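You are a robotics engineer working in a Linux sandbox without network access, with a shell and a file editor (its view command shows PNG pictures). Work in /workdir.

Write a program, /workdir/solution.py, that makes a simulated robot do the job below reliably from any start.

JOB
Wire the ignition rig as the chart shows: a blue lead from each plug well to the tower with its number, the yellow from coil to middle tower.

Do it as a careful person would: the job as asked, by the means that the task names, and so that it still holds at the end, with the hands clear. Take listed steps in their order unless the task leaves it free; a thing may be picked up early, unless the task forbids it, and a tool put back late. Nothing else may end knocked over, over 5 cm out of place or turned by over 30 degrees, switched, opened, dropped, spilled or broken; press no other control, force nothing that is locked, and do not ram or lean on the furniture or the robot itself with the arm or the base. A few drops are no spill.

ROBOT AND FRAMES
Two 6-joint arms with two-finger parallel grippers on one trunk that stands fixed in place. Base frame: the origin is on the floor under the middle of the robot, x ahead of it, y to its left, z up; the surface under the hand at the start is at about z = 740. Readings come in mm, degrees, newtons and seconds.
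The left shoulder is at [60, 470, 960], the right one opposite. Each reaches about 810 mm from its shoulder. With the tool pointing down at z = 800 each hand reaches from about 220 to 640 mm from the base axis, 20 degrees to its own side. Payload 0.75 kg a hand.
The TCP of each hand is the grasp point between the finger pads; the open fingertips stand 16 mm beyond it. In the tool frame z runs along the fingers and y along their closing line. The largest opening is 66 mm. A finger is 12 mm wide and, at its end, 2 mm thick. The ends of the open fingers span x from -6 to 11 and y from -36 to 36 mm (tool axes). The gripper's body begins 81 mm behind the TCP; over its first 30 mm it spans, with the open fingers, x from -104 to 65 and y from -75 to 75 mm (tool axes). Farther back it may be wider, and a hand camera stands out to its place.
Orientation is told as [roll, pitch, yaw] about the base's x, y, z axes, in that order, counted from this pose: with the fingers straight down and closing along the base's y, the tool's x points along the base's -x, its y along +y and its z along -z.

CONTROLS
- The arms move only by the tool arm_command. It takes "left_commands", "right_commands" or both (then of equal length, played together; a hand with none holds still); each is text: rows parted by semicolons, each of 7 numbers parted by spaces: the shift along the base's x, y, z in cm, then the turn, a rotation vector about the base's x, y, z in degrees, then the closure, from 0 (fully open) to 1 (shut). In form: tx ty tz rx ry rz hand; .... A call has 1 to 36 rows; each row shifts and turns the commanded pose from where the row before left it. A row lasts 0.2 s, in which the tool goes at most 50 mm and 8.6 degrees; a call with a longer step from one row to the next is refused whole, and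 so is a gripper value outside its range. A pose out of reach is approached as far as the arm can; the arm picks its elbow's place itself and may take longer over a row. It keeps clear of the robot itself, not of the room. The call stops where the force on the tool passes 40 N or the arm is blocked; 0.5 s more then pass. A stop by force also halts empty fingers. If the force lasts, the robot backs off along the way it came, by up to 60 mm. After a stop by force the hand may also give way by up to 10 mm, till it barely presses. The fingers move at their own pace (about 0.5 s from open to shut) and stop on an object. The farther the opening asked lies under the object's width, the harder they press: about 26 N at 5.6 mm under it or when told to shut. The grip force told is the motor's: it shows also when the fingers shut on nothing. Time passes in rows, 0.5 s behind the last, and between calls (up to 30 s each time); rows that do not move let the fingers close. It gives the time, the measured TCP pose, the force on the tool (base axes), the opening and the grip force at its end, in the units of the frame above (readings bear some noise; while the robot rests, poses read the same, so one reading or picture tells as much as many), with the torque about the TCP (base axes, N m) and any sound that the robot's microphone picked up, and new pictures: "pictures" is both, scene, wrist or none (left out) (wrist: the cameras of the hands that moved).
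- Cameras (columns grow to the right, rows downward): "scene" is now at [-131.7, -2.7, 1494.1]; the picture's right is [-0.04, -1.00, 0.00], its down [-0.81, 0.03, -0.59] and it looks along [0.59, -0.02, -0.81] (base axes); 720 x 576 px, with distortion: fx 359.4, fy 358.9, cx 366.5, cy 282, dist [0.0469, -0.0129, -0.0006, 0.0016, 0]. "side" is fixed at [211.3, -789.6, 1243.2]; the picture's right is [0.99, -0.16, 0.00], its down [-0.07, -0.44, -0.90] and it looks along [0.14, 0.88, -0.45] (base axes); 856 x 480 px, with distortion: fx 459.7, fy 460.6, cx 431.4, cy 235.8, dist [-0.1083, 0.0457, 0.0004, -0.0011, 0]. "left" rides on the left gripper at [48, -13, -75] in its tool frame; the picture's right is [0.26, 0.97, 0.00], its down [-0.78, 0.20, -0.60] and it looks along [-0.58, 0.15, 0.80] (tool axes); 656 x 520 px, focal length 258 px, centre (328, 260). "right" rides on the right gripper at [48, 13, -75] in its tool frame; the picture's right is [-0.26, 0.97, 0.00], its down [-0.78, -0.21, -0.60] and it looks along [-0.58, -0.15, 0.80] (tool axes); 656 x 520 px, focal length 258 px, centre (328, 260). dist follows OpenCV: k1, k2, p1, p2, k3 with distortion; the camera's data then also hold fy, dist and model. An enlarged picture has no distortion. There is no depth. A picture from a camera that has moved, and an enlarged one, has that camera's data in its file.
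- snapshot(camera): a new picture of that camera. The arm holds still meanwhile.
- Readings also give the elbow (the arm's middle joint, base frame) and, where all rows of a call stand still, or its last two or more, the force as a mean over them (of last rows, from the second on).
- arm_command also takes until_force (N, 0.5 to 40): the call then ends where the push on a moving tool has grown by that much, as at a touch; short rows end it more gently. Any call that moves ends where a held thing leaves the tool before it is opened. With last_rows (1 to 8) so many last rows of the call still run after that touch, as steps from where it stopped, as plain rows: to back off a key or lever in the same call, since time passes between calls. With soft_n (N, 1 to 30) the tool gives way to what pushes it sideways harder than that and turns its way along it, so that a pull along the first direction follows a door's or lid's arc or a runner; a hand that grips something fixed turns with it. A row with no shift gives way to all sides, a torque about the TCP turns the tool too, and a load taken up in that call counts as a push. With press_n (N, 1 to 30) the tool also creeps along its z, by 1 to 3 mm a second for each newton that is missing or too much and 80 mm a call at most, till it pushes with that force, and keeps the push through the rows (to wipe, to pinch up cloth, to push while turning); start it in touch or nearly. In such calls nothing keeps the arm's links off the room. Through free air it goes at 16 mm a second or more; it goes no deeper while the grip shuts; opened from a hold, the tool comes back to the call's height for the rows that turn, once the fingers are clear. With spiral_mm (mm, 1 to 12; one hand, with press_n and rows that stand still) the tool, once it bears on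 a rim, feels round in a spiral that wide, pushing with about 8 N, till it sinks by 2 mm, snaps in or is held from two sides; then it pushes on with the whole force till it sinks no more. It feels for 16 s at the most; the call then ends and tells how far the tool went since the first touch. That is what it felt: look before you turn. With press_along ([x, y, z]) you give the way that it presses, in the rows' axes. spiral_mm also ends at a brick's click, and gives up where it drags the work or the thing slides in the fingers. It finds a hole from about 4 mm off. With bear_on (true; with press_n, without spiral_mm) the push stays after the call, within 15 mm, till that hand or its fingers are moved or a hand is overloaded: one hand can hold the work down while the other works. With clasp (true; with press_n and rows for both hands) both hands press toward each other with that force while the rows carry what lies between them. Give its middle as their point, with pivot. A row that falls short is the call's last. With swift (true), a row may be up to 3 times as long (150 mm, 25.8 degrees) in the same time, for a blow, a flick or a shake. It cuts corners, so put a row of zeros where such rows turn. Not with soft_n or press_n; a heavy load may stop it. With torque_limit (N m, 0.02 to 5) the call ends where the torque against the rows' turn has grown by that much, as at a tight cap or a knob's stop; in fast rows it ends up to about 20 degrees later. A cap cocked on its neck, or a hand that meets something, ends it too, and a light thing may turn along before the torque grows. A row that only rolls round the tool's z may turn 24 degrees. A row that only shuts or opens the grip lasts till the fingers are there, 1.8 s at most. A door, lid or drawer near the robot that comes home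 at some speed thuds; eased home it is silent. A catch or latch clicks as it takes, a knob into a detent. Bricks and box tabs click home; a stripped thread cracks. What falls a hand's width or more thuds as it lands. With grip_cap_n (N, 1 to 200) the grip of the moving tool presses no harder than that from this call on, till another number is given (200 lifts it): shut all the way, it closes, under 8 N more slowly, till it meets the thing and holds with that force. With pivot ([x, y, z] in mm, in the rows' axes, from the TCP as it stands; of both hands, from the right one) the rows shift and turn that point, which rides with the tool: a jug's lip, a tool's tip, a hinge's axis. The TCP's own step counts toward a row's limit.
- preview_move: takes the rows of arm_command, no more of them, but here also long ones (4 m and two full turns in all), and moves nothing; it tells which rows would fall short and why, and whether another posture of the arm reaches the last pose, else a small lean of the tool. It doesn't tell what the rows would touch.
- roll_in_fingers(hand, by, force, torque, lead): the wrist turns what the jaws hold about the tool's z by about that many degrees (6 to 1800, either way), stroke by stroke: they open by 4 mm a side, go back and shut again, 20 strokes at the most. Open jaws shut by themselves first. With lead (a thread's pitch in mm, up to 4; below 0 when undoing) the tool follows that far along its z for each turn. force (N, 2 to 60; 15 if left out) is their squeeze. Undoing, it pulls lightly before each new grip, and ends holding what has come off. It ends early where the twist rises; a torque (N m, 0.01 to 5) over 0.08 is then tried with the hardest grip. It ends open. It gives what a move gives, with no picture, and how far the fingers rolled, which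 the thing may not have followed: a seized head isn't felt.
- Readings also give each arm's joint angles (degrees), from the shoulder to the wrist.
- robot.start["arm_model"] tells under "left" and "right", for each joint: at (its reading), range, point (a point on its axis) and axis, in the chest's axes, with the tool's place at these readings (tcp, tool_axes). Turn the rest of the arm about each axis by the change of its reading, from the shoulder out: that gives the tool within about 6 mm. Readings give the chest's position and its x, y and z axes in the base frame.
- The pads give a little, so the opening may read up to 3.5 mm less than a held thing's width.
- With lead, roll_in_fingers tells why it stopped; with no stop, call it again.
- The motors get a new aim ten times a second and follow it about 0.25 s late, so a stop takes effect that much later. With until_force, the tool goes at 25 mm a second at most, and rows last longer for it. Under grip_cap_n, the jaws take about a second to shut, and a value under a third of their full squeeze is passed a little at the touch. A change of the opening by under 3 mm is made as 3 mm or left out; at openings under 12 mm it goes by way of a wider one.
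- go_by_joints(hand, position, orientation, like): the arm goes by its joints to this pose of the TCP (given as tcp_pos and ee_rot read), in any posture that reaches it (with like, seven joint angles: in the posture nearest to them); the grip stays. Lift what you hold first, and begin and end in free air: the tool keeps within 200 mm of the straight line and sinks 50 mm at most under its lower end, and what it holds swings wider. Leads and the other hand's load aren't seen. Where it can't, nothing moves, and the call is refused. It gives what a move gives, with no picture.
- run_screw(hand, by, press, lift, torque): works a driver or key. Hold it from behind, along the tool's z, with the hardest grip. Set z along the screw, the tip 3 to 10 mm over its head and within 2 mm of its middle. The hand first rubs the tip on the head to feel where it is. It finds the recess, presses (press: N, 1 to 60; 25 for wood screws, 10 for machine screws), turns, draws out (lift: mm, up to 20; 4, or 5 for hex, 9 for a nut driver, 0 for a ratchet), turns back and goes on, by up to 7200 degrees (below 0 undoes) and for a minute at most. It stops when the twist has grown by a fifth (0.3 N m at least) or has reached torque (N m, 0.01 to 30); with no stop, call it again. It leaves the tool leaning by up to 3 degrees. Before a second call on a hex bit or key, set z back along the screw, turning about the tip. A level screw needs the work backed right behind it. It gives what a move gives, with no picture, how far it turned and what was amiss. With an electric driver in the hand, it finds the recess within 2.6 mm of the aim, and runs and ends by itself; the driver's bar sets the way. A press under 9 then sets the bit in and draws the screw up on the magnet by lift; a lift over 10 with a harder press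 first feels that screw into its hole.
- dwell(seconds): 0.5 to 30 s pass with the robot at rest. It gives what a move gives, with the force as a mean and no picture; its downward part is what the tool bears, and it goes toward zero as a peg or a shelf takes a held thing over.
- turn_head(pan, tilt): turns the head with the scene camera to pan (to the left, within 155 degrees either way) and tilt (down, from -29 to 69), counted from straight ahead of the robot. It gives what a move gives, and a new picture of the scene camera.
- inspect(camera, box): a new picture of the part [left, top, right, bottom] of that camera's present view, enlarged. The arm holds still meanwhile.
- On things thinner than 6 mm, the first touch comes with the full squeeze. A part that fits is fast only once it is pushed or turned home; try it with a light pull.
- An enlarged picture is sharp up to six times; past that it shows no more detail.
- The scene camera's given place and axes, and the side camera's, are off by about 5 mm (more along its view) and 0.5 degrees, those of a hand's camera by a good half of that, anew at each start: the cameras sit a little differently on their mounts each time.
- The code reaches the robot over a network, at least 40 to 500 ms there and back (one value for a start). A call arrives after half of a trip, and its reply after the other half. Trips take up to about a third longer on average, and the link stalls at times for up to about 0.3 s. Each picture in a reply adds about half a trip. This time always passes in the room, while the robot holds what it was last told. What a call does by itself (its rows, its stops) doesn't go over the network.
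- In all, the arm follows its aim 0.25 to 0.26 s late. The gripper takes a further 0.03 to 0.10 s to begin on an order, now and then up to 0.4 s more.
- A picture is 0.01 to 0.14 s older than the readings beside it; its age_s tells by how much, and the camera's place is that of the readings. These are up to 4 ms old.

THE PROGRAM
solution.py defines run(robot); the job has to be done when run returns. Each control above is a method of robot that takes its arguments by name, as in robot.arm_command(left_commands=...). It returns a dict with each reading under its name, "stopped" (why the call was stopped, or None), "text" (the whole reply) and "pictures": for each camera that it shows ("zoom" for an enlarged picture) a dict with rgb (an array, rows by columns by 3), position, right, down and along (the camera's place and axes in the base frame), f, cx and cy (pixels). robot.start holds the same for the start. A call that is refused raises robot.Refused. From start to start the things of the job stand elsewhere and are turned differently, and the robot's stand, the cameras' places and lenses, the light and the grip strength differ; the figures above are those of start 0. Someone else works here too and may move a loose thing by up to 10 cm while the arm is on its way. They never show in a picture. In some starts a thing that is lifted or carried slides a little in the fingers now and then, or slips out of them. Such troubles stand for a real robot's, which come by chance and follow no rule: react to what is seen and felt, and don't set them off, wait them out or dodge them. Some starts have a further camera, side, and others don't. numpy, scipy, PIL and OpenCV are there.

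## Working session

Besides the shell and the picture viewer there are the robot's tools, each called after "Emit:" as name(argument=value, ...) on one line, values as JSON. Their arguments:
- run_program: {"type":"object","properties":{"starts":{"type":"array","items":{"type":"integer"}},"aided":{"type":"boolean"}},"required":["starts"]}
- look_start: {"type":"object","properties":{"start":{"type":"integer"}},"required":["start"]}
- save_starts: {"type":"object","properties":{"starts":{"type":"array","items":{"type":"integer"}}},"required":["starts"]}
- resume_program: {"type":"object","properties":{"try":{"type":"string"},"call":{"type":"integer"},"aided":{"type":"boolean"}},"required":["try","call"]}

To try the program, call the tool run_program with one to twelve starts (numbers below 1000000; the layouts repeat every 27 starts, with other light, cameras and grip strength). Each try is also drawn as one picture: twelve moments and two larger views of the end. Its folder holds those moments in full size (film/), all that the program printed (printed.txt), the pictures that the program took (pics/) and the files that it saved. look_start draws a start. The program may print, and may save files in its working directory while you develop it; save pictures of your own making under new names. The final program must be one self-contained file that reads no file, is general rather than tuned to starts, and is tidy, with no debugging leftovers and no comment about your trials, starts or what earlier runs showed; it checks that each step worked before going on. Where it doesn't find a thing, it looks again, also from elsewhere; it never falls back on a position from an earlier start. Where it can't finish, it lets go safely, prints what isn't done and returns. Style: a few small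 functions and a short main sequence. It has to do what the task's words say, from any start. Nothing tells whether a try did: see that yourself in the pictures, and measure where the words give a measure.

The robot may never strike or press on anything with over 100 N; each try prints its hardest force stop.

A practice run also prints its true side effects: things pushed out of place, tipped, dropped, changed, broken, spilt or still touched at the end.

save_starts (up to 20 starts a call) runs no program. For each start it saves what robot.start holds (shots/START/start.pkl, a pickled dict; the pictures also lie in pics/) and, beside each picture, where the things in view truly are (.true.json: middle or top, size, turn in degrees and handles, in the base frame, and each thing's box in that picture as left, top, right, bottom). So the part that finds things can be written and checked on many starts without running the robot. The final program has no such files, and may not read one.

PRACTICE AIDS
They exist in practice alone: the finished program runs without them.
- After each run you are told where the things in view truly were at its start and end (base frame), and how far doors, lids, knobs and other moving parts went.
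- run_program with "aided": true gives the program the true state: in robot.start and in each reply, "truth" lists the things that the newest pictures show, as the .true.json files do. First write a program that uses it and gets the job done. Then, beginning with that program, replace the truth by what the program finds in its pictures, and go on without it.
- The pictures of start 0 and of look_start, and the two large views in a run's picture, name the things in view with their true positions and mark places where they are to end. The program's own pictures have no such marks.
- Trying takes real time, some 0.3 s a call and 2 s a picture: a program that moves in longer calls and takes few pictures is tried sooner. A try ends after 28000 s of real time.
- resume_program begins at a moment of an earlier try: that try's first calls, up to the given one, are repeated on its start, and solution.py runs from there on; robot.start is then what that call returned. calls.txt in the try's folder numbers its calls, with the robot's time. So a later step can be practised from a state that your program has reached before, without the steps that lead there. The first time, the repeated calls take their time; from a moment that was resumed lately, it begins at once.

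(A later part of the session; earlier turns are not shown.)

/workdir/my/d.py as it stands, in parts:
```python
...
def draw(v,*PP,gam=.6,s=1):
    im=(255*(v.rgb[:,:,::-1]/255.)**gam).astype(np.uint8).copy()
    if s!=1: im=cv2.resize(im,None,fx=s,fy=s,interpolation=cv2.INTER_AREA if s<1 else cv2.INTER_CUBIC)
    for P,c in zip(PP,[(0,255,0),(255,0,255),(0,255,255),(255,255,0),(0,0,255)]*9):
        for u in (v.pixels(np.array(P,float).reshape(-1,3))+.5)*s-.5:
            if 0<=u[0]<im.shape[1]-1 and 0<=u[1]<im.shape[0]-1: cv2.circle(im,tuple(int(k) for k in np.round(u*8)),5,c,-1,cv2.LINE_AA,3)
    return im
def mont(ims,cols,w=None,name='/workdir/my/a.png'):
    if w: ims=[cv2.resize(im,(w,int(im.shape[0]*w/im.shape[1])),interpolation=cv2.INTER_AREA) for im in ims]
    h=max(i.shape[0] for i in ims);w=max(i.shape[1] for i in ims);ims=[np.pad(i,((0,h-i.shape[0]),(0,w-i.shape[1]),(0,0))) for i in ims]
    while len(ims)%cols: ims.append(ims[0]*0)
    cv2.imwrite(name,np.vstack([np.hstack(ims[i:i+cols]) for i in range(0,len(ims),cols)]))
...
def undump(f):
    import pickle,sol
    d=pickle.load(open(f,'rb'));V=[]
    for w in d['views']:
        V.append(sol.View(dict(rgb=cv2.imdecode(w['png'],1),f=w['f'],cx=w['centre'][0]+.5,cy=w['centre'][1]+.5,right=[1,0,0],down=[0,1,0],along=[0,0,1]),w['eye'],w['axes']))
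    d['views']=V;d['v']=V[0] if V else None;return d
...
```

```bash
cd /workdir && cat src/50_survey.py src/70_job.py my/dbg.py my/build.sh
```

```text
# ---------------------------------------------------------------- finding the leads

BENCH = np.stack(np.meshgrid(np.arange(-330, 40, 2.0), np.arange(-250, 560, 2.0), [6.0], indexing="ij"), -1)[:, :, 0]
LENGTHS = {"blue": 450.0, "yellow": 288.0}


def colours(view):
    """For each pixel, how far (0 to 1) it is blue, yellow, black and gray, judged against the bench's wood."""
    logs = np.log(cv2.GaussianBlur(view.rgb, (0, 0), 0.8) + 12)
    wood = view.sample(logs, BENCH[40:150, 30:370]).reshape(-1, 3)
    wood = wood[wood[:, 0] > wood[:, 2] + 0.1]
    wood = np.median(wood, 0) if len(wood) else np.log([210, 180, 140])
    (r, g, b), warmth = cv2.split(logs), max(wood[0] - wood[2], 0.25)

    def ramp(values, low, high):
        return np.clip((values - low) / (high - low), 0, 1).astype(np.float32)

    blue, dark = ramp(b - r, 0.25, 0.55), ramp(g - wood[1], -0.75, -1.05)
    plain = ramp((r - b) / warmth, 0.7, 0.4) - blue
    return {"blue": blue, "yellow": ramp(2 * g - b - r - wood @ (-1, 2, -1), 0.2, 0.45),
            "black": plain * dark, "gray": plain * (1 - dark)}


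def on_bench(chart, points):
    """Reads a chart of the bench at the points."""
    where = ((points[..., 1::-1] - BENCH[0, 0, 1::-1]) / 2).astype(np.float32)
    return cv2.remap(chart, where, None, cv2.INTER_LINEAR)


def likeness(charts, cable, kind, yaw):
    """For each place of the bench, how much it looks like a boot of that heading with its cable behind it."""
    offsets = 2 * grid(range(-26, 27), range(-26, 27), [0]).reshape(53, 53, 3)
    along, across = offsets @ heading(yaw) - GRIP, np.abs(offsets @ heading(yaw + 90))
    body = np.uint8(across < np.interp(along, *SHAPES[kind].T, left=0, right=0) * (kind == "black" or along < 0))
    around = cv2.dilate(body, np.ones((7, 7))) - cv2.dilate(body, np.ones((3, 3)))
    behind = (-64 < along) & (along < -45) & (across < 2)
    body, around, behind = (cv2.filter2D(chart, -1, np.float32(patch / patch.sum()))
                            for chart, patch in ((charts[kind], body), (charts[kind], around), (cable, behind)))
    return (body - around) * behind


def find_boots(view, charts):
    cable = cv2.morphologyEx(np.maximum(charts["blue"], charts["yellow"]), cv2.MORPH_TOPHAT, np.ones((11, 11)))
    cable = cv2.dilate(cable, np.ones((3, 3)))
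    choices = list(itertools.product(("black", "gray"), range(0, 360, 8)))
    scores = np.array([likeness(charts, cable, *choice) for choice in choices]) * (BENCH[..., 0] < -8)
    found = []
    while scores.max() > 0.3 and len(found) < 16:
        choice, i, j = np.unravel_index(scores.argmax(), scores.shape)
        kind, yaw = choices[choice]
        boot = Boot(kind, BENCH[i, j] + 3 * unit(view.eye - BENCH[i, j]), heading(yaw)).fitted(view, [2, 1.5, 0.3, 2, 4], 2)
        boot.quality += scores.max()
        behind = (boot.rear - np.arange(2, 16)[:, None] * boot.axis)[None]
        boot.colour = max(LENGTHS, key=lambda colour: on_bench(charts[colour], behind).mean())
        found.append(boot)
        alike = np.array([heading(other) @ boot.axis > 0 for _, other in choices])
        scores[alike] *= np.linalg.norm(BENCH - BENCH[i, j], axis=-1) > 15
    return found


def follow_cable(chart, boot, length):
    """Smooth courses of that length from the boot along the charted colour, and what speaks against each."""
    count = int(length / 12)
    step, bends = length / count, np.array([-30, -20, -12, -6, 0, 6, 12, 20, 30])
    courses, yaws, costs = boot.rear[None, None], yaw_of(-boot.axis)[None], np.zeros(1)
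    for _ in range(count):
        parents = np.repeat(np.arange(len(yaws)), len(bends))
        yaws, costs = (yaws[:, None] + bends).ravel(), (costs[:, None] + (bends / 30) ** 2).ravel()
        points = courses[parents, -1:] + heading(yaws)[:, None] * step * np.array([[1 / 3], [2 / 3], [1]])
        costs = costs + 1 - on_bench(chart, points).mean(1)
        order = np.argsort(costs)
        cells = np.round(points[order, -1, :2] / 3) @ (1, 1e3) + np.round(yaws[order] / 12) * 1e6
        keep = order[np.sort(np.unique(cells, return_index=True)[1])[:1500]]
        courses, yaws, costs = np.hstack([courses[parents[keep]], points[keep, -1:]]), yaws[keep], costs[keep]
    return courses, costs


class Survey:
    """What lies on the bench, as the views show it."""

    def __init__(self, views):
        self.charts, self.boots, found = {}, [], []
        for view in views:
            charts = {name: view.sample(mask, BENCH) for name, mask in colours(view).items()}
            found += find_boots(view, charts)
            self.charts = {name: np.maximum(chart, self.charts.get(name, 0)) for name, chart in charts.items()}
        for boot in sorted(found, key=lambda boot: -boot.quality):
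            if boot.quality > 0.65 and not any(boot.overlaps(other) for other in self.boots):
                self.boots.append(boot)
        dump('survey', views, boots=[b.__dict__ for b in self.boots])  # DEBUG

    def ends(self, colour, kind):
        return [boot for boot in self.boots if (boot.colour, boot.kind) == (colour, kind)]

    def courses(self, boot):
        chart = np.maximum(self.charts[boot.colour], 0.5 * np.max(list(self.charts.values()), 0))
        return follow_cable(chart, boot, LENGTHS[boot.colour])

    def doubts(self, boot, others):
        """What speaks against each of the other boots being on the same cable as this one."""
        courses, costs = self.courses(boot)
        ways = unit(courses[:, -1] - courses[:, -2])
        return [np.min(costs + np.linalg.norm((courses[:, -1] - other.rear)[:, :2], axis=1) / 5 + 4 * (1 - ways @ other.axis))
                for other in others]

    def room(self, places, yaw):
        """How much free bench (mm, up to 16) a boot and the fingers would have around them at each place."""
        free = 2 * cv2.distanceTransform(np.uint8(sum(self.charts.values()) < 0.6), cv2.DIST_L2, 5)
        spots = places[:, None] + np.array([-22, -7, 7, 20, 33])[:, None] * heading(yaw)
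        return np.minimum((on_bench(free, spots) - [-4, 6, 6, 0, -4]).min(1), 16)


# ---------------------------------------------------------------- the job

FRONT = -275.0  # here a lifted lead is clear of the loops of the plugged ones


class Job:
    def __init__(self, robot):
        self.left, self.right = self.arms = Arm(robot, "left"), Arm(robot, "right")
        self.plugged, self.couples = set(), []
        park(*self.arms)
        self.head = Head(robot)
        log('head', self.head.origin, turn_of(self.head.turned), self.head.quality)  # DEBUG
        for arm in self.arms:
            calibrate(arm, self.head)
            rise(arm)
            park(arm)

    def survey(self):
        return Survey([self.head.look(grid((-305, 30), ys, [0])) for ys in ((-240, 190), (90, 520))])

    def blue_leads(self, survey):
        """The loose blue leads as (black boot, gray boot), those nearest to the rig first."""
        blacks, grays = survey.ends("blue", "black"), survey.ends("blue", "gray")
        doubts = np.array([survey.doubts(black, grays) for black in blacks]).reshape(len(blacks), len(grays))
        log('doubts', doubts.round(1).tolist())  # DEBUG
        leads = [(blacks[i], grays[j]) for i, j in zip(*linear_sum_assignment(np.minimum(doubts, 18))) if doubts[i, j] < 18]
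        return sorted(leads, key=lambda lead: -lead[0].place[0] - lead[1].place[0])

    def lift(self, boots):
        """Takes the boots, one to a hand, and lifts them with their cable slack."""
        for arm, boot in boots.items():
            if not take(arm, boot, self.plugged):
                for other in filter(Arm.holds, self.arms):
                    let_go(other)
                return False
        poses = {arm: (arm.pose[0] - 12 * boot.axis + 45 * Z, arm.pose[1]) for arm, boot in boots.items()}
        move(poses, 15)
        move({arm: overhead(arm, pose, 130) for arm, pose in poses.items()}, 20)
        return True

    def stage_yellow(self):
        survey = self.survey()
        boots = dict(zip(self.arms, sorted(survey.ends("yellow", "gray"), key=lambda boot: -boot.place[1])))
        far = min(240, 115 - self.head.origin[1])
        places = grid(range(-256, -211, 2), np.arange(far - 30, far + 1, 5), [0])
        first = places[np.argmax(survey.room(places, 90) - 0.03 * np.linalg.norm(places - (-235, far, 0), axis=1))]
        places = grid(range(-256, -170, 2), first[1] - np.arange(280, 321, 5), [0])
        second = places[np.argmax(survey.room(places, -90) - 0.03 * np.linalg.norm(places - first + 320 * Y, axis=1))]
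        log('stage', first, second, survey.room(first[None], 90), survey.room(second[None], -90))  # DEBUG
        if self.lift(boots):
            lay({self.left: (first, 90), self.right: (second, -90)}, self.plugged)

    def wire_blue(self, number):
        sockets = {self.right: f"tower {number}", self.left: f"well {number}"}
        boots = dict(zip(self.arms, self.blue_leads(self.survey())[0]))
        if not self.lift(boots):
            return
        tower = SOCKETS[sockets[self.right]]
        if self.plugged:
            middle = np.mean([arm.pose[0][1] for arm in self.arms])
            move({arm: arm.holding(np.array([FRONT, middle + 230 * arm.sign, HIGH]), 90 * arm.sign) for arm in self.arms}, 20)
        move({self.right: self.right.holding(np.array([-90, tower[1] - 20, HIGH]), 0),
              self.left: self.left.holding(np.array([-90, tower[1] + 340, HIGH]), 25)}, 20)
        for arm, name in sockets.items():
            if arm.holds() and plug(arm, name):
                self.plugged.add(name)
            else:
                raise RuntimeError(name)

    def wire_yellow(self):
        arm = self.right
        for name in ("tower middle", "coil"):
            boot = max(self.survey().ends("yellow", "gray"), key=lambda boot: boot.place[1] * (1 if name != "coil" else -1))
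            if self.lift({arm: boot}):
                if name != "coil":
                    move({arm: arm.holding(np.array([FRONT, boot.place[1] - 95, HIGH]), 80)}, 20)
                if plug(arm, name):
                    self.plugged.add(name)


def run(robot):
    job = Job(robot)
    job.stage_yellow()
    for number in (2, 4):
        job.wire_blue(number)
    job.wire_yellow()
    for number in (1, 3):
        job.wire_blue(number)
    job.survey()  # DEBUG
    dump('rig', [job.head.look(grid((-60, 20), ys, (30, 120))) for ys in ((-150, 60), (100, 380))])  # DEBUG
    print(sorted(job.plugged))


import pickle, time
np.set_printoptions(precision=1, suppress=True, linewidth=200)
_N = [0]
def dump(tag, view, **kw):
    _N[0] += 1
    vs = view if isinstance(view, list) else [view]
    pickle.dump(dict(views=[dict(png=cv2.imencode('.png', v.rgb.astype(np.uint8))[1], f=v.f, centre=v.centre, eye=v.eye, axes=v.axes) for v in vs], **kw), open('%03d_%s.pkl' % (_N[0], tag), 'wb'))
    return _N[0]
_LOG = open('log.txt', 'w')
_LAST = {}
_CALLS = [0]
def log(*a):
    print(*[('%.2f' % v if isinstance(v, (float, np.floating)) else v) for v in a], file=_LOG, flush=True)
def trace(aims, reply):
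    _LAST.update(reply)
    extra = {k: v for k, v in reply.items() if v and ('sound' in k or k == 'stopped' or 'heard' in k or 'reach' in k) or 'leant' in k}
    if extra and extra != {'heard': 'snap'}: log('EVENT %.1f' % reply['clock'], str(extra)[:160])
    for A in aims:
        log('   . %.1f' % reply['clock'], A.side[0], A.pose[0], 'lag', A.aim - A.joints, 'F', A.force, 'gap', A.gap, extra or '')
def true_boots(A, truth):
    E = [np.array(e) for l in truth if 'lead' in l['name'] for e in l.get('corners', [])]
    out = []
    for t in truth:
        if 'boot' in t['name'] and E:
            c = np.array(t['centre']); e = min(E, key=lambda e: np.linalg.norm(e - c)); ax = unit(c - e) @ A.turned
            kind = 'black' if 'plug' in t['name'] else 'gray'
            out.append(Boot(kind, (c - A.origin) @ A.turned + ax * ((9 if kind == 'black' else 14.5) - GRIP), ax))
    return out
_ARMS = {}
_REC = open('rec.pkl', 'wb')
_trace0 = trace
def trace(aims, reply):
    _trace0(aims, reply)
    for A in aims: _ARMS[A.side] = A
    st = {s: {k: (v.__dict__ if isinstance(v, Boot) else v) for k, v in A.__dict__.items() if k not in ('robot', 'camera')} | dict(eye=A.camera.eye, axes=A.camera.axes) for s, A in _ARMS.items()}
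    pickle.dump(dict(reply={k: v for k, v in reply.items() if k not in ('pictures', 'text', 'truth')}, st=st, moved=[A.side for A in aims]), _REC); _REC.flush()
def revive(robot, st):
    arms = []
    for side in ('left', 'right'):
        A = Arm.__new__(Arm); A.__dict__.update(st[side]); A.robot = robot
        for k, v in st[side].items():
            if isinstance(v, dict) and 'kind' in v: setattr(A, k, Boot(v['kind'], v['place'], v['axis'], v['quality']))
        A.camera = View(dict(rgb=np.zeros((520, 656, 3)), f=258, cx=328, cy=260, right=X, down=Y, along=Z), A.eye, A.axes); arms.append(A); _ARMS[side] = A
    return arms
#!/bin/bash
cd /workdir; cat src/*.py > my/sol.py; if [ -n "$1" ]; then cat my/sol.py "$@" > solution.py; else cp my/sol.py solution.py; fi
```

```bash
cd /workdir && cat src/60_handle.py
```

```text
# ---------------------------------------------------------------- taking, laying and plugging a boot

HIGH = 175.0  # the hands travel at this height
LEANS = range(-35, 36, 5)
RIG_BOXES = [((0, 90, 0), (200, 390, 132)), ((0, -37, 0), (200, 37, 117)), ((18, -60, 0), (200, 60, 139)),
             ((0, -150, 0), (200, -90, 94)), ((0, -190, -9), (200, 400, 2))]
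FINGER = np.array([(-1, 1, 16), (9, 1, 16), (-5, 19, -10), (12, 19, -10), (-11, 42, -45), (16, 42, -45)])
PALM = np.vstack([grid((-20, 0, 20), (-75, 75), (-81, -111)), grid((-104, -75, -45, 70), (-30, 0, 30), [-81])])


def hand_points(opening):
    finger = FINGER + opening / 2 * Y
    return np.vstack([finger, finger * (1, -1, 1), PALM])


def clearance(pose, plugged):
    """How far the half open hand stays from the rig and the boots in it."""
    boxes = np.array(RIG_BOXES + [(SOCKETS[name] - (55, 10, 200), SOCKETS[name] + 10) for name in plugged], float)
    points = (pose[0] + hand_points(28) @ pose[1].T)[:, None]
    return np.maximum(boxes[:, 0] - points, points - boxes[:, 1]).max(2).min()


def straddle(boot, axes, opening, above):
    """The pose at which the fingers are on both sides of a lying boot, their lowest corner that far above the bench."""
    lowest = ((hand_points(opening) - (3, 0, 16)) @ axes[2]).min()
    depth = min((boot.radius - above + lowest) / -axes[2, 2], 8)
    return boot.place - axes @ (3, 0, 16 - depth), axes


def grasp_axes(arm, boot, plugged, tilts=(20, 12, 28)):
    """The most upright way of holding the hand at the boot that is in reach and clear of the rig and the robot."""
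    options = []
    for tilt, lean in itertools.product(tilts, LEANS):
        pose = straddle(boot, attitude(yaw_of(boot.axis), tilt, lean), 20, 0)
        gap = clearance(pose, plugged)
        if gap > 3:
            options.append((abs(lean) * (1 + tilt / 25) + abs(tilt - 20) / 2 + 3 * max(0, 10 - gap), pose))
    for _, (tcp, axes) in sorted(options, key=lambda option: option[0]):
        far = (arm.turned @ tcp + arm.origin)[0] + (PALM @ axes[0]).min() > 200
        if arm.reaches((tcp, axes)) and arm.reaches((tcp + 45 * Z, axes)) and (far or arm.allows((tcp - 3 * (X + Z), axes))):
            return axes
    return None


def overhead(arm, pose, height=HIGH):
    """The pose raised to that height, and drawn toward the shoulder as far as the reach asks."""
    tcp = np.r_[pose[0][:2], height]
    inward = unit((arm.pivots[1] - arm.origin) @ arm.turned - tcp) * (1, 1, 0)
    return next((tcp + d * inward for d in range(0, 120, 15) if arm.reaches((tcp + d * inward, pose[1]))), tcp), pose[1]


def rise(*arms):
    move({arm: (arm.pose[0] + 15 * Z - 30 * arm.pose[1][:, 2], arm.pose[1]) for arm in arms}, 15)
    move({arm: overhead(arm, arm.pose, max(HIGH, arm.pose[0][2])) for arm in arms})


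def let_go(*arms):
    for arm in arms:
        arm.opening, arm.held = 27.0, None
    drive({arm: arm.aim for arm in arms})
    rise(*arms)
    park(*arms)


def take(arm, boot, plugged):
    """Grips a boot where it lies, after a close look at it."""
    axes, arm.opening = grasp_axes(arm, boot, plugged), 2 * boot.radius + 10
    hover = straddle(boot, axes, arm.opening, 0)[0] + 42 * Z, axes
    move({arm: overhead(arm, hover)}, 45)
    move({arm: (hover[0] + 20 * Z - 8 * X * (clearance(hover, plugged) < 15), axes)})
    move({arm: hover})
    view = arm.look(boot.surroundings(28))
    seen = boot.fitted(view, [5, 5, 3, 3, 6], 10).fitted(view, [2, 1, 2, 3, 2], 2)
    axes = grasp_axes(arm, seen, plugged) if seen.quality > 0.22 else None
    log('take', dump('take', view, b=seen.__dict__), arm.side, seen.kind, seen.place, 'off', seen.place - boot.place, 'yaw %.0f' % yaw_of(seen.axis), 'q', seen.quality, None if axes is None else axes[:, 2].round(2).tolist())  # DEBUG
    if axes is not None:
        tcp = straddle(seen, axes, arm.opening, 1.5)[0]
        move({arm: (tcp + 26 * Z, axes)})
        arm.glide((tcp, axes), -Z, 14 * Z)
        arm.grip(2 * seen.radius + 1)
        arm.glide(straddle(seen, axes, 16, 1), -Z, 14 * Z)
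        tcp, axes = arm.pose
        arm.grip(0)
        arm.held = Boot(seen.kind, (seen.place - tcp) @ axes * (1, 0, 1), seen.axis @ axes * (1, 0, 1))
        log('held', arm.held.place, arm.gap)  # DEBUG
    if not arm.holds():
        let_go(arm)
    return arm.holds()


def lay(places, plugged):
    """Lays the held boots down on the bench, each at its (place, yaw), and lets go."""
    poses = {}
    for arm, (place, yaw) in places.items():
        boot = Boot(arm.held.kind, np.r_[place[:2], arm.held.radius + 4], heading(yaw))
        axes = grasp_axes(arm, boot, plugged, [np.degrees(np.arcsin(arm.held.axis[2]))])
        poses[arm] = arm.holding(boot.place + 15 * Z, yaw) if axes is None else (boot.place - axes @ arm.held.place, axes)
    move({arm: overhead(arm, pose, 130) for arm, pose in poses.items()}, 20)
    for height in (25, 8, 0):
        move({arm: (tcp + height * Z, axes) for arm, (tcp, axes) in poses.items()}, 20)
    let_go(*poses)


def sight(arm, name):
    """Looks between the fingers: notes how the boot sits in them, and gives the place where the socket is seen."""
    mouth = SOCKETS[name]
    view = arm.look(np.vstack([*arm.held.moved(*arm.pose).surroundings(14), mouth - 25 * Z]))
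    view.edges(1)
    near, squash = view.within(arm.pose), min(1, (arm.gap + 2.5) / (2 * arm.held.radius))
    guesses = [Boot(arm.held.kind, arm.held.place, heading(180, tilt)) for tilt in (-15, -3, 9, 21, 33)] + [arm.held]
    held = max((guess.fitted(near, [4, 0.5, 2.5, 4, 1], 6, arm.shows, squash) for guess in guesses), key=lambda boot: boot.quality)
    held = held.fitted(near, [1.5, 0.5, 1.5, 3, 1], 2, arm.shows, squash)
    tcp, axes = arm.pose
    points, tangents = outline([socket_solid(name)], view.eye, 0.8, [held.moved(tcp, axes).solid])
    shown = arm.shows((points - tcp) @ axes)
    shift, quality = search(lambda shifts, blur: (view.match(points + shifts[:, None], tangents, blur) * shown).sum(1) / (shown.sum() + 1),
                            np.zeros(3), [0.8, 2.5, 2.5], np.geomspace(6, 1, 12), 200)
    log('sight', dump('sight', view, h=held.__dict__, pose=arm.pose, pts=points[shown] + shift, gap=arm.gap, name=name, h0=arm.held.__dict__), name, 'held', held.place, 'tilt %.0f' % np.degrees(np.arcsin(held.axis[2])), 'dtip', held.tip - arm.held.tip, held.quality, 'socket', shift, quality, 'gap', arm.gap)  # DEBUG
    arm.held = held
    return mouth + shift


def facing(arm, tip):
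    """The pose that points the held boot into the rig with its tip at that place, leaning as little as the reach allows."""
    home = tip * (0, 1, 1) - (GRIP - 15) * X
    lean = next((lean for lean in range(0, 40, 4) if arm.reaches(arm.holding(home, 0, -arm.sign * lean))), 40)
    axes = arm.holding(tip, 0, -arm.sign * lean)[1]
    return tip - axes @ arm.held.tip, axes


def line_up(arm, name):
    """Brings the held boot in line with the socket, just short of it. Gives the socket's place, or None if it sits badly."""
    for _ in range(3):
        tcp, axes = facing(arm, SOCKETS[name])
        if not (move({arm: (tcp - 42 * X, axes)}, 20) and move({arm: (tcp - 27 * X, axes)}) and arm.holds()):
            return None
        arm.glide((tcp - 10 * X, axes), X, arm.held.tip)
        if not (arm.grip(0) and arm.holds()):
            return None
        mouth = sight(arm, name)
        if arm.held.quality < 0.2 or not -9 < arm.held.place[0] < 14:
            return None
        if arm.held.tipped() or arm.pose[1][0] @ arm.held.axis > np.cos(np.radians(1.8)):
            break
    return mouth


def enter(arm, mouth):
    """Sets the tip of the held boot into the mouth. Gives how the joints lag on that way when they bear nothing."""
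    tip, axes = arm.held.tip, arm.pose[1]
    arm.glide((mouth - 2 * X - axes @ tip, axes), X, tip)
    lag = arm.lag
    arm.glide((mouth + 5 * X - axes @ tip, axes), X, tip)
    return lag


def straighten(arm, lag):
    """Swings a boot that has tipped in the fingers back about its tip, which bears on the socket."""
    tip, axes = arm.held.moved(*arm.pose).tip, arm.pose[1]
    for axis in np.linspace(arm.held.axis, heading(180, TILT + 2), 8)[1:]:
        arm.held = Boot(arm.held.kind, arm.held.place, axis)
        if not arm.press((tip - axes @ arm.held.tip, axes), lag, 8):
            break


def push_home(arm, mouth, lag):
    """Pushes the entered boot straight along the socket, harder where it sticks, till it snaps in."""
    force, axes = 8, arm.pose[1]
    while force < 33:
        before = arm.held.moved(*arm.pose)
        place = before.place + (mouth - before.place) * (0, 0.5, 0.5)
        moving = arm.press((place - axes @ arm.held.place, axes), lag, force)
        tip = arm.held.moved(*arm.pose).tip
        log('  push', force, tip - mouth, (arm.held.moved(*arm.pose).place - mouth)[1:], turn_of(arm.pose[1] @ axes.T), arm.force)  # DEBUG
        if "snap" in arm.heard:
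            log('SNAP', force, tip - mouth)  # DEBUG
            return True
        astray = np.linalg.norm((tip - mouth)[1:]) > 6 or tip[0] - mouth[0] > arm.held.reach - GRIP + 5
        if not moving or astray or (force > 10 and tip[0] - mouth[0] < 3.5):
            break
        force += 3 * (tip[0] - before.tip[0] < 0.8)
    log('NOSNAP', force, tip - mouth)  # DEBUG
    return False


def withdraw(arm, mouth, lag):
    """Pulls the held boot straight out of the socket's mouth."""
    axes = arm.pose[1]
    lag = lag - 2 * arm.play * np.sign(np.linalg.solve(arm.jacobian(arm.held.place), np.r_[X, 0, 0, 0]))
    force = 0
    for _ in range(20):
        before = arm.held.moved(*arm.pose)
        if not arm.press((before.place - 2 * X - axes @ arm.held.place, axes), lag, -force):
            break
        tip = arm.held.moved(*arm.pose).tip
        log('  pull', force, tip - mouth)  # DEBUG
        if tip[0] < mouth[0] + 1:
            drive({arm: arm.joints + lag})
            break
        force = min(force + 4 * (before.tip[0] - tip[0] < 1.5), 28)


def plug(arm, name):
    """Plugs the held boot into the socket and lets go of it. If it won't go in, the hand keeps it."""
    move({arm: overhead(arm, facing(arm, SOCKETS[name] - 42 * X), SOCKETS[name][2] + 70)}, 20)
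    for offset in (0 * Z, 0 * Z, 1.4 * Z, -1.4 * Z, 1.4 * Y, -1.4 * Y):
        mouth = line_up(arm, name) if arm.holds() else None
        if mouth is None:
            return False
        lag = enter(arm, mouth + offset)
        if arm.held.tipped():
            straighten(arm, lag)
        elif push_home(arm, mouth + offset, lag):
            drive({arm: arm.joints + lag - arm.play * np.sign(np.linalg.solve(arm.jacobian(arm.held.place), np.r_[X, 0, 0, 0]))})
            arm.slack = np.zeros(6)
            let_go(arm)
            return True
        withdraw(arm, mouth, lag)
    move({arm: facing(arm, SOCKETS[name] - 42 * X)}, 20)
    return False
```

View /workdir/start0/pics/000_scene.png

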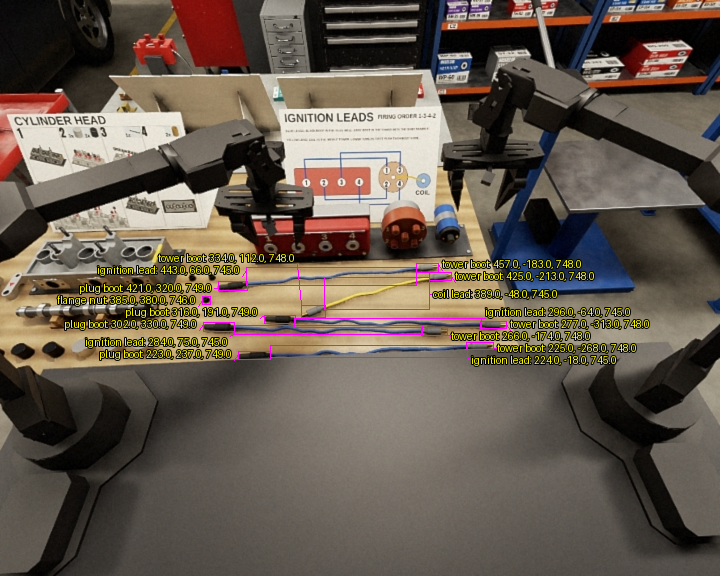

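```bash
cd /workdir && ls runs/018_start0 | head -80; ls runs/018_start0/film; cat my/d.py; cat my/t15.py; cat my/t16.py; cat my/exp.py
```

```text
001_cal.pkl
002_cal.pkl
003_cal.pkl
004_cal.pkl
005_cal.pkl
006_cal.pkl
007_cal.pkl
008_cal.pkl
009_cal.pkl
010_cal.pkl
011_survey.pkl
012_take.pkl
013_take.pkl
014_survey.pkl
015_take.pkl
016_take.pkl
017_sight.pkl
018_sight.pkl
019_survey.pkl
020_take.pkl
021_take.pkl
022_sight.pkl
023_sight.pkl
024_survey.pkl
025_take.pkl
026_sight.pkl
027_sight.pkl
028_survey.pkl
029_take.pkl
030_survey.pkl
031_take.pkl
032_take.pkl
033_sight.pkl
034_sight.pkl
035_survey.pkl
036_take.pkl
037_take.pkl
038_sight.pkl
039_sight.pkl
040_survey.pkl
041_rig.pkl
calls.txt
film
film.png
log.txt
pics
printed.txt
rec.pkl
solution.py
00_0s.png
01_35s.png
02_70s.png
03_104s.png
04_137s.png
05_191s.png
06_239s.png
07_338s.png
08_421s.png
09_581s.png
10_682s.png
11_773s.png
import numpy as np,cv2
np.set_printoptions(precision=1,suppress=True,linewidth=200)
def draw(v,*PP,gam=.6,s=1):
    im=(255*(v.rgb[:,:,::-1]/255.)**gam).astype(np.uint8).copy()
    if s!=1: im=cv2.resize(im,None,fx=s,fy=s,interpolation=cv2.INTER_AREA if s<1 else cv2.INTER_CUBIC)
    for P,c in zip(PP,[(0,255,0),(255,0,255),(0,255,255),(255,255,0),(0,0,255)]*9):
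        for u in (v.pixels(np.array(P,float).reshape(-1,3))+.5)*s-.5:
            if 0<=u[0]<im.shape[1]-1 and 0<=u[1]<im.shape[0]-1: cv2.circle(im,tuple(int(k) for k in np.round(u*8)),5,c,-1,cv2.LINE_AA,3)
    return im
def mont(ims,cols,w=None,name='/workdir/my/a.png'):
    if w: ims=[cv2.resize(im,(w,int(im.shape[0]*w/im.shape[1])),interpolation=cv2.INTER_AREA) for im in ims]
    h=max(i.shape[0] for i in ims);w=max(i.shape[1] for i in ims);ims=[np.pad(i,((0,h-i.shape[0]),(0,w-i.shape[1]),(0,0))) for i in ims]
    while len(ims)%cols: ims.append(ims[0]*0)
    cv2.imwrite(name,np.vstack([np.hstack(ims[i:i+cols]) for i in range(0,len(ims),cols)]))
def label(im,t): return cv2.putText(im,t,(4,16),0,.55,(0,0,255),2)
def undump(f):
    import pickle,sol
    d=pickle.load(open(f,'rb'));V=[]
    for w in d['views']:
        V.append(sol.View(dict(rgb=cv2.imdecode(w['png'],1),f=w['f'],cx=w['centre'][0]+.5,cy=w['centre'][1]+.5,right=[1,0,0],down=[0,1,0],along=[0,0,1]),w['eye'],w['axes']))
    d['views']=V;d['v']=V[0] if V else None;return d
def recs(run):
    import pickle
    f=open(run+'/rec.pkl','rb');out=[]
    while True:
        try: out.append(pickle.load(f))
        except EOFError: return out
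# ortho views of survey dumps with the stored boots
import sys;sys.path.insert(0,'/workdir/my')
from d import *;from sol import *
def ortho(f,s=1.0):
    d=undump(f);G=np.stack(np.meshgrid(np.arange(130,-330,-s),np.arange(540,-260,-s),[6.],indexing='ij'),-1)[:,:,0]
    im=np.zeros(G.shape)
    for v in d['views']:
        o=v.sample(v.rgb,G);m=v.sample(np.ones(v.rgb.shape[:2],np.float32),G)>.999;im[m]=o[m]
    im=(255*(im[:,:,::-1]/255)**.7).astype(np.uint8).copy()
    px=lambda p:(int((540-p[1])/s),int((130-p[0])/s))
    for b in d['boots']: cv2.arrowedLine(im,px(b['rear']),px(b['tip']),(0,255,0) if b['kind']=='gray' else (255,0,255),1,cv2.LINE_AA)
    return label(im,f.split('/')[-2]+' '+f.split('/')[-1][:3])
if __name__=='__main__':
    c=int(sys.argv[1]);mont([ortho(f,max(1,c*800/1900)) for f in sys.argv[2:]],c)
import sys,json;sys.path.insert(0,'/workdir/my')
from d import *
ims=[]
for n in range(14):
    c=json.load(open(f'shots/{n}/pics/000_scene.json'));im=cv2.imread(f'shots/{n}/pics/000_scene.png')
    G=np.stack(np.meshgrid(np.arange(640,160,-1.7),np.arange(440,-400,-1.7),[746.],indexing='ij'),-1)[:,:,0]
    L=(G-c['position'])@np.array([c['right'],c['down'],c['along']]).T
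    u=L[...,:2]/L[...,2:];r2=(u**2).sum(-1,keepdims=True);k=c['dist'];u=u*(1+k[0]*r2+k[1]*r2**2)*c['f']+[c['cx']-.5,c['cy']-.5]
    o=cv2.remap(im,u.astype(np.float32),None,cv2.INTER_CUBIC)
    ims.append(label(o,str(n)))
mont(ims,4)
# usage: python3 my/exp.py runs/X call file.py  -> solution.py with ST = arms' state at that call
import sys,pickle,base64,subprocess;sys.path.insert(0,'/workdir/my')
from d import recs
run,call,f=sys.argv[1:4]
t=float([l for l in open(run+'/calls.txt') if l.split()[0]==call][0].split()[1])
st=[r for r in recs(run) if r['reply']['clock']<=t+.06][-1]['st']
open('/tmp/st.py','w').write("\nimport base64\nST=pickle.loads(base64.b64decode(%r))\n"%base64.b64encode(pickle.dumps(st)))
subprocess.run(['my/build.sh','my/dbg.py','/tmp/st.py',f])
```

View /workdir/my/a.png

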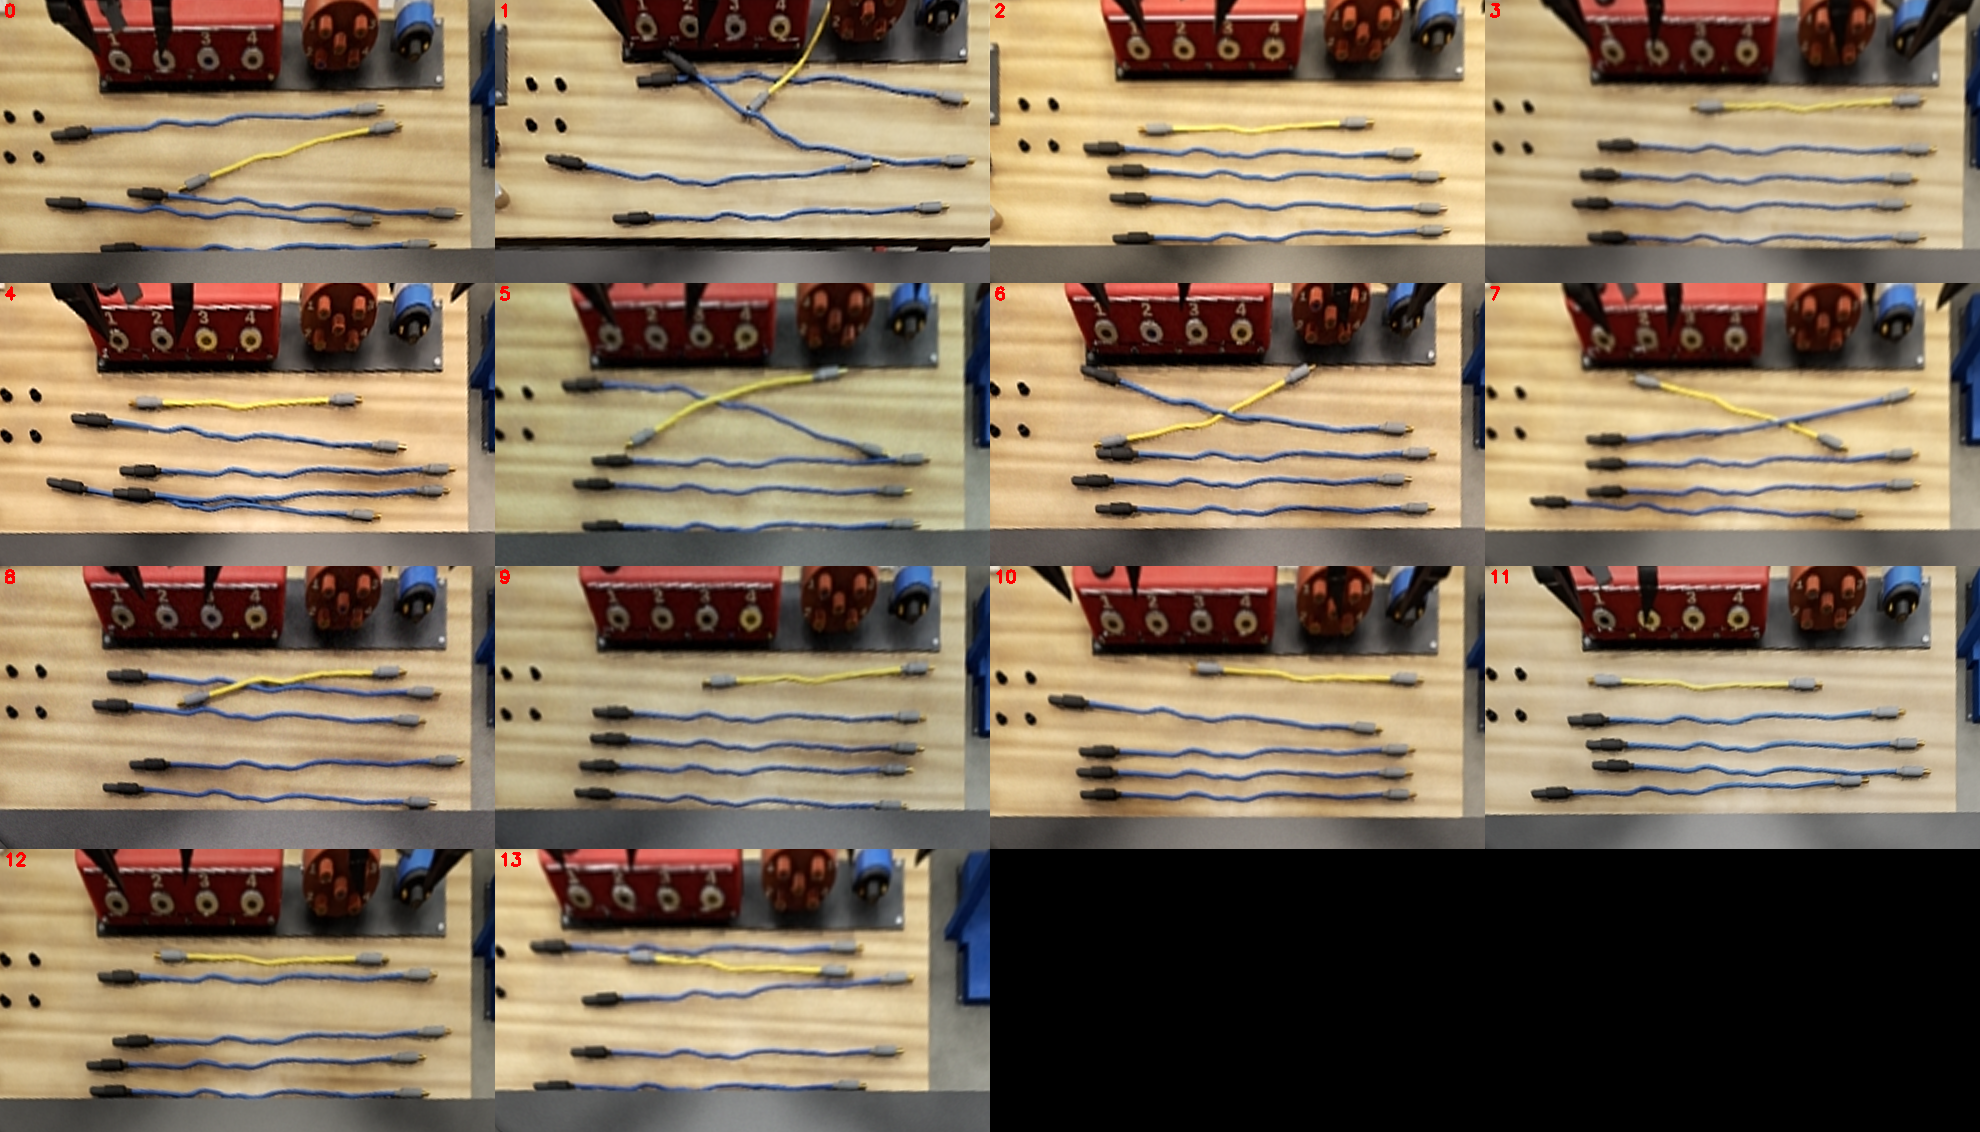

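```bash
cd /workdir && python3 my/t15.py 3 runs/018_start0/0{19,24,28,30,35,40}_survey.pkl $(ls runs/018_start11/*survey.pkl | tail -3) && cp my/a.png my/b.png; python3 - <<'E'
import sys;sys.path.insert(0,'/workdir/my')
from d import *
d=undump('/workdir/runs/018_start0/041_rig.pkl')
mont([draw(v) for v in d['views']],2)
E
```

```text
(no output)
```

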